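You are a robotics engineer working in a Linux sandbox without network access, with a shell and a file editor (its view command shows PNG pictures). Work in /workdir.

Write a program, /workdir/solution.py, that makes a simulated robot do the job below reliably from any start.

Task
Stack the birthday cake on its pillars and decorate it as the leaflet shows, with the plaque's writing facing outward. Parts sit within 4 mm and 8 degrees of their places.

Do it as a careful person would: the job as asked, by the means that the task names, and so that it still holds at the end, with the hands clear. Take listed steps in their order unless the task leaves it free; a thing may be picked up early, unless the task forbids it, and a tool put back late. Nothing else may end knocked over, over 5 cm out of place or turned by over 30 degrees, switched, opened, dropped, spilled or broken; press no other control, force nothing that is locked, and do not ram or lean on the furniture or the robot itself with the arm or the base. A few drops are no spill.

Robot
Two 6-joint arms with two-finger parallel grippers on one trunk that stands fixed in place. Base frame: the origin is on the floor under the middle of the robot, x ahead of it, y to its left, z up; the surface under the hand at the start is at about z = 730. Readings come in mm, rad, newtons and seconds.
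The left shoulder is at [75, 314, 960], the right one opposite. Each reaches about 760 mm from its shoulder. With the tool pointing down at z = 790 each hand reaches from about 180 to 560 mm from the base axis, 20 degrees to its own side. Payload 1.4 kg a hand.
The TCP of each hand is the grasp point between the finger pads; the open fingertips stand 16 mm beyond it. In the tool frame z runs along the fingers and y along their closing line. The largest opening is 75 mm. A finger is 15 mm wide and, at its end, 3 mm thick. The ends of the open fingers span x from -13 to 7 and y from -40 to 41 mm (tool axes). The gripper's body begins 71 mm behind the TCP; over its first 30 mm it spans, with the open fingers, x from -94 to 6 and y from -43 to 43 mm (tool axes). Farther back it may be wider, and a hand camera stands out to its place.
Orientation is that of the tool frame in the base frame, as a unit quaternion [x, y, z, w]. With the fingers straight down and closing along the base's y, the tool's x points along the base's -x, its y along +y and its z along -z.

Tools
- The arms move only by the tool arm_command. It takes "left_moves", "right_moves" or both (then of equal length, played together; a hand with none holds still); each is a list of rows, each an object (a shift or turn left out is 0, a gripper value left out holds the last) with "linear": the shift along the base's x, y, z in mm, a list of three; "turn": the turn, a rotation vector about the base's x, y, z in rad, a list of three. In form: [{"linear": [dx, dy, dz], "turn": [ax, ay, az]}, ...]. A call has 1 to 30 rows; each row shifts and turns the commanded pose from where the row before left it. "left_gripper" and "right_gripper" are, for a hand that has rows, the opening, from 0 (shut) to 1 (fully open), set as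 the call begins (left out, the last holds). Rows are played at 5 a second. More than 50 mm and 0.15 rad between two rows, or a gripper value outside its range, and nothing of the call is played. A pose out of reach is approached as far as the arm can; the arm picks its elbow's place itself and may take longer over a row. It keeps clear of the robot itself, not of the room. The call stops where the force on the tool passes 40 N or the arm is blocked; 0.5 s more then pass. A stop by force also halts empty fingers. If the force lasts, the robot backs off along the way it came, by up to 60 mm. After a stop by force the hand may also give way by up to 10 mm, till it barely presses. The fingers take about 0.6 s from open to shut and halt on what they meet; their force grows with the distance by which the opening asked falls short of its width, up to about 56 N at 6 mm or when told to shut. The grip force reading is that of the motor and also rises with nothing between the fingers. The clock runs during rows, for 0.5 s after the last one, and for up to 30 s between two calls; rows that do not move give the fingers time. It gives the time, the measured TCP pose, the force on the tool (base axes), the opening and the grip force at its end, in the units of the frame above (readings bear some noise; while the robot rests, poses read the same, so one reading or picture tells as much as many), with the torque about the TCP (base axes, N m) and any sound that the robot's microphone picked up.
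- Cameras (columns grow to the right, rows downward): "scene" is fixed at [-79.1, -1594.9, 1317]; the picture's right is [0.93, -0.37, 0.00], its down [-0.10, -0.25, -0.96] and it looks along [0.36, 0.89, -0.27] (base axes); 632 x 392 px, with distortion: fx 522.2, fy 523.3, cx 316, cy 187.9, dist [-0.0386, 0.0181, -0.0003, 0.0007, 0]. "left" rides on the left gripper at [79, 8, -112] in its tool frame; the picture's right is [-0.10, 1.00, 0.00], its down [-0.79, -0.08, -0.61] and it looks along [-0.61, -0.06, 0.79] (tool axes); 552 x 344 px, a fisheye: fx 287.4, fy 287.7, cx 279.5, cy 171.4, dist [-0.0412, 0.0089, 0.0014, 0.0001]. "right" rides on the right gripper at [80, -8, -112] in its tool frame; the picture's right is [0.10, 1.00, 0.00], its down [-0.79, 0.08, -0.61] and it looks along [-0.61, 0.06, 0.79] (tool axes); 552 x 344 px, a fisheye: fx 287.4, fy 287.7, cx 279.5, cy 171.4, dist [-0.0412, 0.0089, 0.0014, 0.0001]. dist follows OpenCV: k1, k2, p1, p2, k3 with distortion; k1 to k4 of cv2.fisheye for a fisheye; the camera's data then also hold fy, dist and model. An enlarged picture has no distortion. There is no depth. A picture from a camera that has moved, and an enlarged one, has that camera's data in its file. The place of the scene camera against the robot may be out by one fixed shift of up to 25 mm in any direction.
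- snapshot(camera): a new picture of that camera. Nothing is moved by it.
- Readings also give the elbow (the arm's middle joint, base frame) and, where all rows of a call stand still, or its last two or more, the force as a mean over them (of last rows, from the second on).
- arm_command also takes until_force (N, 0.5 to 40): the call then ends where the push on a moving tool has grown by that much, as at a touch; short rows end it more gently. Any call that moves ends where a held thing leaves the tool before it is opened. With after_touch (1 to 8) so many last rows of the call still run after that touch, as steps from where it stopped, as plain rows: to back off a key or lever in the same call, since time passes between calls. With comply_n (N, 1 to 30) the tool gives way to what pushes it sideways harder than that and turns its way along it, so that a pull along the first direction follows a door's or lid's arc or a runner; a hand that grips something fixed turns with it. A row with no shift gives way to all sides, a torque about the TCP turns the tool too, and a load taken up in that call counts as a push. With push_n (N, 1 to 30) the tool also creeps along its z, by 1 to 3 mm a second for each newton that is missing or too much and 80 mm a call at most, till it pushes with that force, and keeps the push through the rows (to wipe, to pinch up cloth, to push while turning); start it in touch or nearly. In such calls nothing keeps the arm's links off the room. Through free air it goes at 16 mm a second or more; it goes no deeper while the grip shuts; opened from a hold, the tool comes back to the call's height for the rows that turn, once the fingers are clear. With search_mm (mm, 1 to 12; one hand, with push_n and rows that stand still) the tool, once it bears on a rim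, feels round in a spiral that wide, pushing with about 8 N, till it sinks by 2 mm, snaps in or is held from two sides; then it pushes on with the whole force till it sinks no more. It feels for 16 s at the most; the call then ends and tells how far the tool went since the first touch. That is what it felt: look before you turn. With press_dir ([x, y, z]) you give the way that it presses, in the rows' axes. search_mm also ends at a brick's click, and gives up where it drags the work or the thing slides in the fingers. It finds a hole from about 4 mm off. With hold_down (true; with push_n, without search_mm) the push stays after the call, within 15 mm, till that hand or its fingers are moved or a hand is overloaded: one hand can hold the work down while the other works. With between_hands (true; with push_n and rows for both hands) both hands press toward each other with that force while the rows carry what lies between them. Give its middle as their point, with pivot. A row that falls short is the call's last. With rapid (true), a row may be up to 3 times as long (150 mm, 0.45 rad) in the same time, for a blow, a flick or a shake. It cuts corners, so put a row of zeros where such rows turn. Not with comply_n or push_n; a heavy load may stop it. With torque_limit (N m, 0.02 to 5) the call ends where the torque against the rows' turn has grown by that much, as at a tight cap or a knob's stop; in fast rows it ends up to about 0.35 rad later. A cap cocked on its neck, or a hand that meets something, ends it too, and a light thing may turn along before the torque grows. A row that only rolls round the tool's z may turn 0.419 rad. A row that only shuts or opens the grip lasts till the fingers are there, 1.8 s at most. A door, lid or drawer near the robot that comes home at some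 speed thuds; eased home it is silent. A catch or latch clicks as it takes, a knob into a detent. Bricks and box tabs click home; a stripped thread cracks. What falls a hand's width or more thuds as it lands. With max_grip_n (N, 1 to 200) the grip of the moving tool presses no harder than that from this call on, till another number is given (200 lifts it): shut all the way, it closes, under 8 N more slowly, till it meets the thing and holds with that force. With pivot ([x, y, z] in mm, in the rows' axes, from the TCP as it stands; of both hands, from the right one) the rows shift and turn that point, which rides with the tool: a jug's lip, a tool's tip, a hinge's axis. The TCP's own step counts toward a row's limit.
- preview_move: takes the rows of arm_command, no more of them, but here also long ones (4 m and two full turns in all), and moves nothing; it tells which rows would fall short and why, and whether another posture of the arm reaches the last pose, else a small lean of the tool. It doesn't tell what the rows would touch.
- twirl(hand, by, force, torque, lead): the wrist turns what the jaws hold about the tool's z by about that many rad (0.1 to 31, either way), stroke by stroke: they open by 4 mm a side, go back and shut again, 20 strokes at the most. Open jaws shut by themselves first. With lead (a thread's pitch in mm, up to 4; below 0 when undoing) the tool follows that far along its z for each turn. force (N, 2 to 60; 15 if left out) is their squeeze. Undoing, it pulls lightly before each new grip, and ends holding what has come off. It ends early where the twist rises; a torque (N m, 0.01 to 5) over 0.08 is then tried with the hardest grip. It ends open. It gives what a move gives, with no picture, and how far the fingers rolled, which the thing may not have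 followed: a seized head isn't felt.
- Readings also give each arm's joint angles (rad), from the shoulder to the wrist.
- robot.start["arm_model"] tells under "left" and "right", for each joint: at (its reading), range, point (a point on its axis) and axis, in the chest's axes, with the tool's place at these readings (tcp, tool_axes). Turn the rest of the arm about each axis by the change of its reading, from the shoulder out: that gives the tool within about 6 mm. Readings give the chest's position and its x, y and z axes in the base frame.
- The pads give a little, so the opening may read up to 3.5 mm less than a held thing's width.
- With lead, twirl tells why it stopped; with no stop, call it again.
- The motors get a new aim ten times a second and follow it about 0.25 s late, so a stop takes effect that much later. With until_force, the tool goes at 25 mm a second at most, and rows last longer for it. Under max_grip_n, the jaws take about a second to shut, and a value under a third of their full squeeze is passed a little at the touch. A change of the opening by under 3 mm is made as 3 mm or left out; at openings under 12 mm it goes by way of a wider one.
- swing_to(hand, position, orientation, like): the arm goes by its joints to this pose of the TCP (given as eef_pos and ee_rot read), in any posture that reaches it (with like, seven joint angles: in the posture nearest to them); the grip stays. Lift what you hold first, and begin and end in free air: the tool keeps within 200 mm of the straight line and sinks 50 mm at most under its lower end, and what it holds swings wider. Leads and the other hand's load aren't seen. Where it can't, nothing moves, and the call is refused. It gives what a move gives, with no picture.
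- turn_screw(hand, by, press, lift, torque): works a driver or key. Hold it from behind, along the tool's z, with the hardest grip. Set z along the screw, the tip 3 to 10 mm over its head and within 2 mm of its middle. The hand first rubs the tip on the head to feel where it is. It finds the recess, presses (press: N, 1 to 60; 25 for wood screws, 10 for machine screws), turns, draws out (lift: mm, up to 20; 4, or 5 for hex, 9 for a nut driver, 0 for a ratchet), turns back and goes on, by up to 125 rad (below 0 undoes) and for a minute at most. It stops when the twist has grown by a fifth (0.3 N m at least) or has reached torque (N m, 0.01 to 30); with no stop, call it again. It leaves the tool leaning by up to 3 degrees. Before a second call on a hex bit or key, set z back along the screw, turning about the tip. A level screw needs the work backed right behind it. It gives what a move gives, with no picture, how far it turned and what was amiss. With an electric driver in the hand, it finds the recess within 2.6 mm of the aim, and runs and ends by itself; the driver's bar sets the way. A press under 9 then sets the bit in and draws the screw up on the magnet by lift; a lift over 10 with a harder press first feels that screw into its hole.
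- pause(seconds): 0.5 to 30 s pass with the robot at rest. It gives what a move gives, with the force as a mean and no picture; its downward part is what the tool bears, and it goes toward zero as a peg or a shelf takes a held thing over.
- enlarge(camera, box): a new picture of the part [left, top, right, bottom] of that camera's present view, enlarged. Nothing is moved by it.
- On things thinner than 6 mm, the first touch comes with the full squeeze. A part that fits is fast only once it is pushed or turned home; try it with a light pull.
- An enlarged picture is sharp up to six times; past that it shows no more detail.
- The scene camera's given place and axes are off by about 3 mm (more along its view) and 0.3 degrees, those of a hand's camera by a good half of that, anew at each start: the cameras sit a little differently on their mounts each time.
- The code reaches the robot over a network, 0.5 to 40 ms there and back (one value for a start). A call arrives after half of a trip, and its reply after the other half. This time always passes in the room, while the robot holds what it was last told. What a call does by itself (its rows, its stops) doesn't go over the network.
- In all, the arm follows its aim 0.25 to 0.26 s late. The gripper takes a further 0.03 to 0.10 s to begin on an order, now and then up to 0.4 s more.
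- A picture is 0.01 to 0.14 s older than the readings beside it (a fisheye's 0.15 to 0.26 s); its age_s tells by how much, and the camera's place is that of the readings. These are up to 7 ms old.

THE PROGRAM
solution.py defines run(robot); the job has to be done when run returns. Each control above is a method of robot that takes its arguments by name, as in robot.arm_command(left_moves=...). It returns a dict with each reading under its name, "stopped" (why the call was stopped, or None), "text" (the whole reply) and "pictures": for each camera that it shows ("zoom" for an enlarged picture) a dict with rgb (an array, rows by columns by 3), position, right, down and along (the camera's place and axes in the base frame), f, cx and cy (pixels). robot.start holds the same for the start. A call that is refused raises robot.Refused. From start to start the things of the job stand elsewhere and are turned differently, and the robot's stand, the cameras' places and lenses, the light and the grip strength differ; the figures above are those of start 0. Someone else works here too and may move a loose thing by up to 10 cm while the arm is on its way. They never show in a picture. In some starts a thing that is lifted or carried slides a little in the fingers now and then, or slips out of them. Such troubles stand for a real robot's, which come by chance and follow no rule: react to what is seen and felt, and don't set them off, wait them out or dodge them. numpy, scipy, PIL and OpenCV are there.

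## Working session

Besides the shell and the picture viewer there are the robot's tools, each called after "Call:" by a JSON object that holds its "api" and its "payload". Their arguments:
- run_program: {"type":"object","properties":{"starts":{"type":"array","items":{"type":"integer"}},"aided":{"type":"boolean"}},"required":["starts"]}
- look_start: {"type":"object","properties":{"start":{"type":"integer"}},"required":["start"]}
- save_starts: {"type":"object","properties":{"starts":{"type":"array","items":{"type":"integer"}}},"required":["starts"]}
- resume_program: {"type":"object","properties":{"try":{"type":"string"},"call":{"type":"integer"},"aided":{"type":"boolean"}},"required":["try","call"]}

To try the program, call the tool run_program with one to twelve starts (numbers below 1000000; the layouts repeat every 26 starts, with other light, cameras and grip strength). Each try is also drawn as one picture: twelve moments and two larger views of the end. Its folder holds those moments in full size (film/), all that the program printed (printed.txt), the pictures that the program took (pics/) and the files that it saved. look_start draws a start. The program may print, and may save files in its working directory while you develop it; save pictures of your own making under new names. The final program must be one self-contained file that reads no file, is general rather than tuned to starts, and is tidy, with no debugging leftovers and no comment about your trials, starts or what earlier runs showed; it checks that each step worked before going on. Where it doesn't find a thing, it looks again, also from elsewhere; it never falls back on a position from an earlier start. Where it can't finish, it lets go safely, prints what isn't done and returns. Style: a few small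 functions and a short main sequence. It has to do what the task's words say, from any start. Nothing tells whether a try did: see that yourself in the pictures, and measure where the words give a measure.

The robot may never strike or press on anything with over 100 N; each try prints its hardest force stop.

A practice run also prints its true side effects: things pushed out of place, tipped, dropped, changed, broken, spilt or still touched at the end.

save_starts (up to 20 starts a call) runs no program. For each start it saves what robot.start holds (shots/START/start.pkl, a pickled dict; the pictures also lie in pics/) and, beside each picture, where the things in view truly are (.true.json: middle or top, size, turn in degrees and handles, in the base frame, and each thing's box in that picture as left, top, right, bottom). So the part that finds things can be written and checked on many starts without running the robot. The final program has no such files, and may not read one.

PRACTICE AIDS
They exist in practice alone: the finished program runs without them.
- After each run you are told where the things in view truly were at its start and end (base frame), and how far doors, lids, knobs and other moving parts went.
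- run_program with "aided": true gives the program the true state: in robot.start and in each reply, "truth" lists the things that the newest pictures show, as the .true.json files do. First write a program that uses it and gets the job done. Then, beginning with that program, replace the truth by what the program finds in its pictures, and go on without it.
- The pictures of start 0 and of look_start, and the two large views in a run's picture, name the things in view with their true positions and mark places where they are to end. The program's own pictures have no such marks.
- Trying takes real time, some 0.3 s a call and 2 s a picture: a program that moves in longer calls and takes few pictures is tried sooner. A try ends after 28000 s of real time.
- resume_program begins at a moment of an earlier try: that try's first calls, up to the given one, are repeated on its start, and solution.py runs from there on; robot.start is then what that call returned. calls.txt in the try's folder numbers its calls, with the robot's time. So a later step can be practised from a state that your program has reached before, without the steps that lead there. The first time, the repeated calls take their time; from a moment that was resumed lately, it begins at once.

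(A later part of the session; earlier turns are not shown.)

View /tmp/m.png

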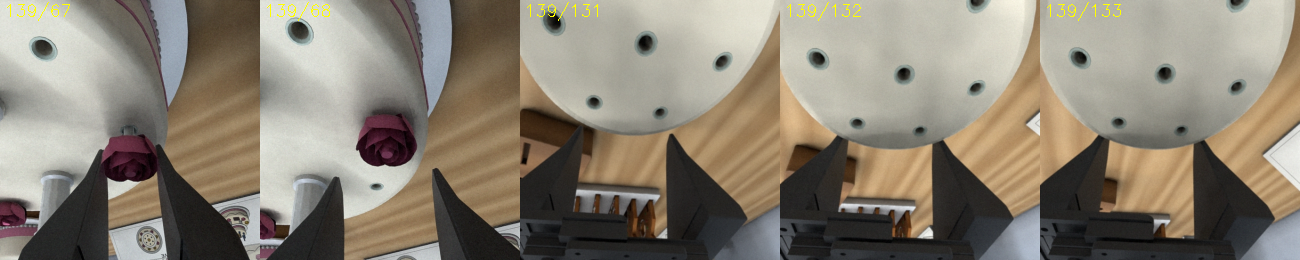

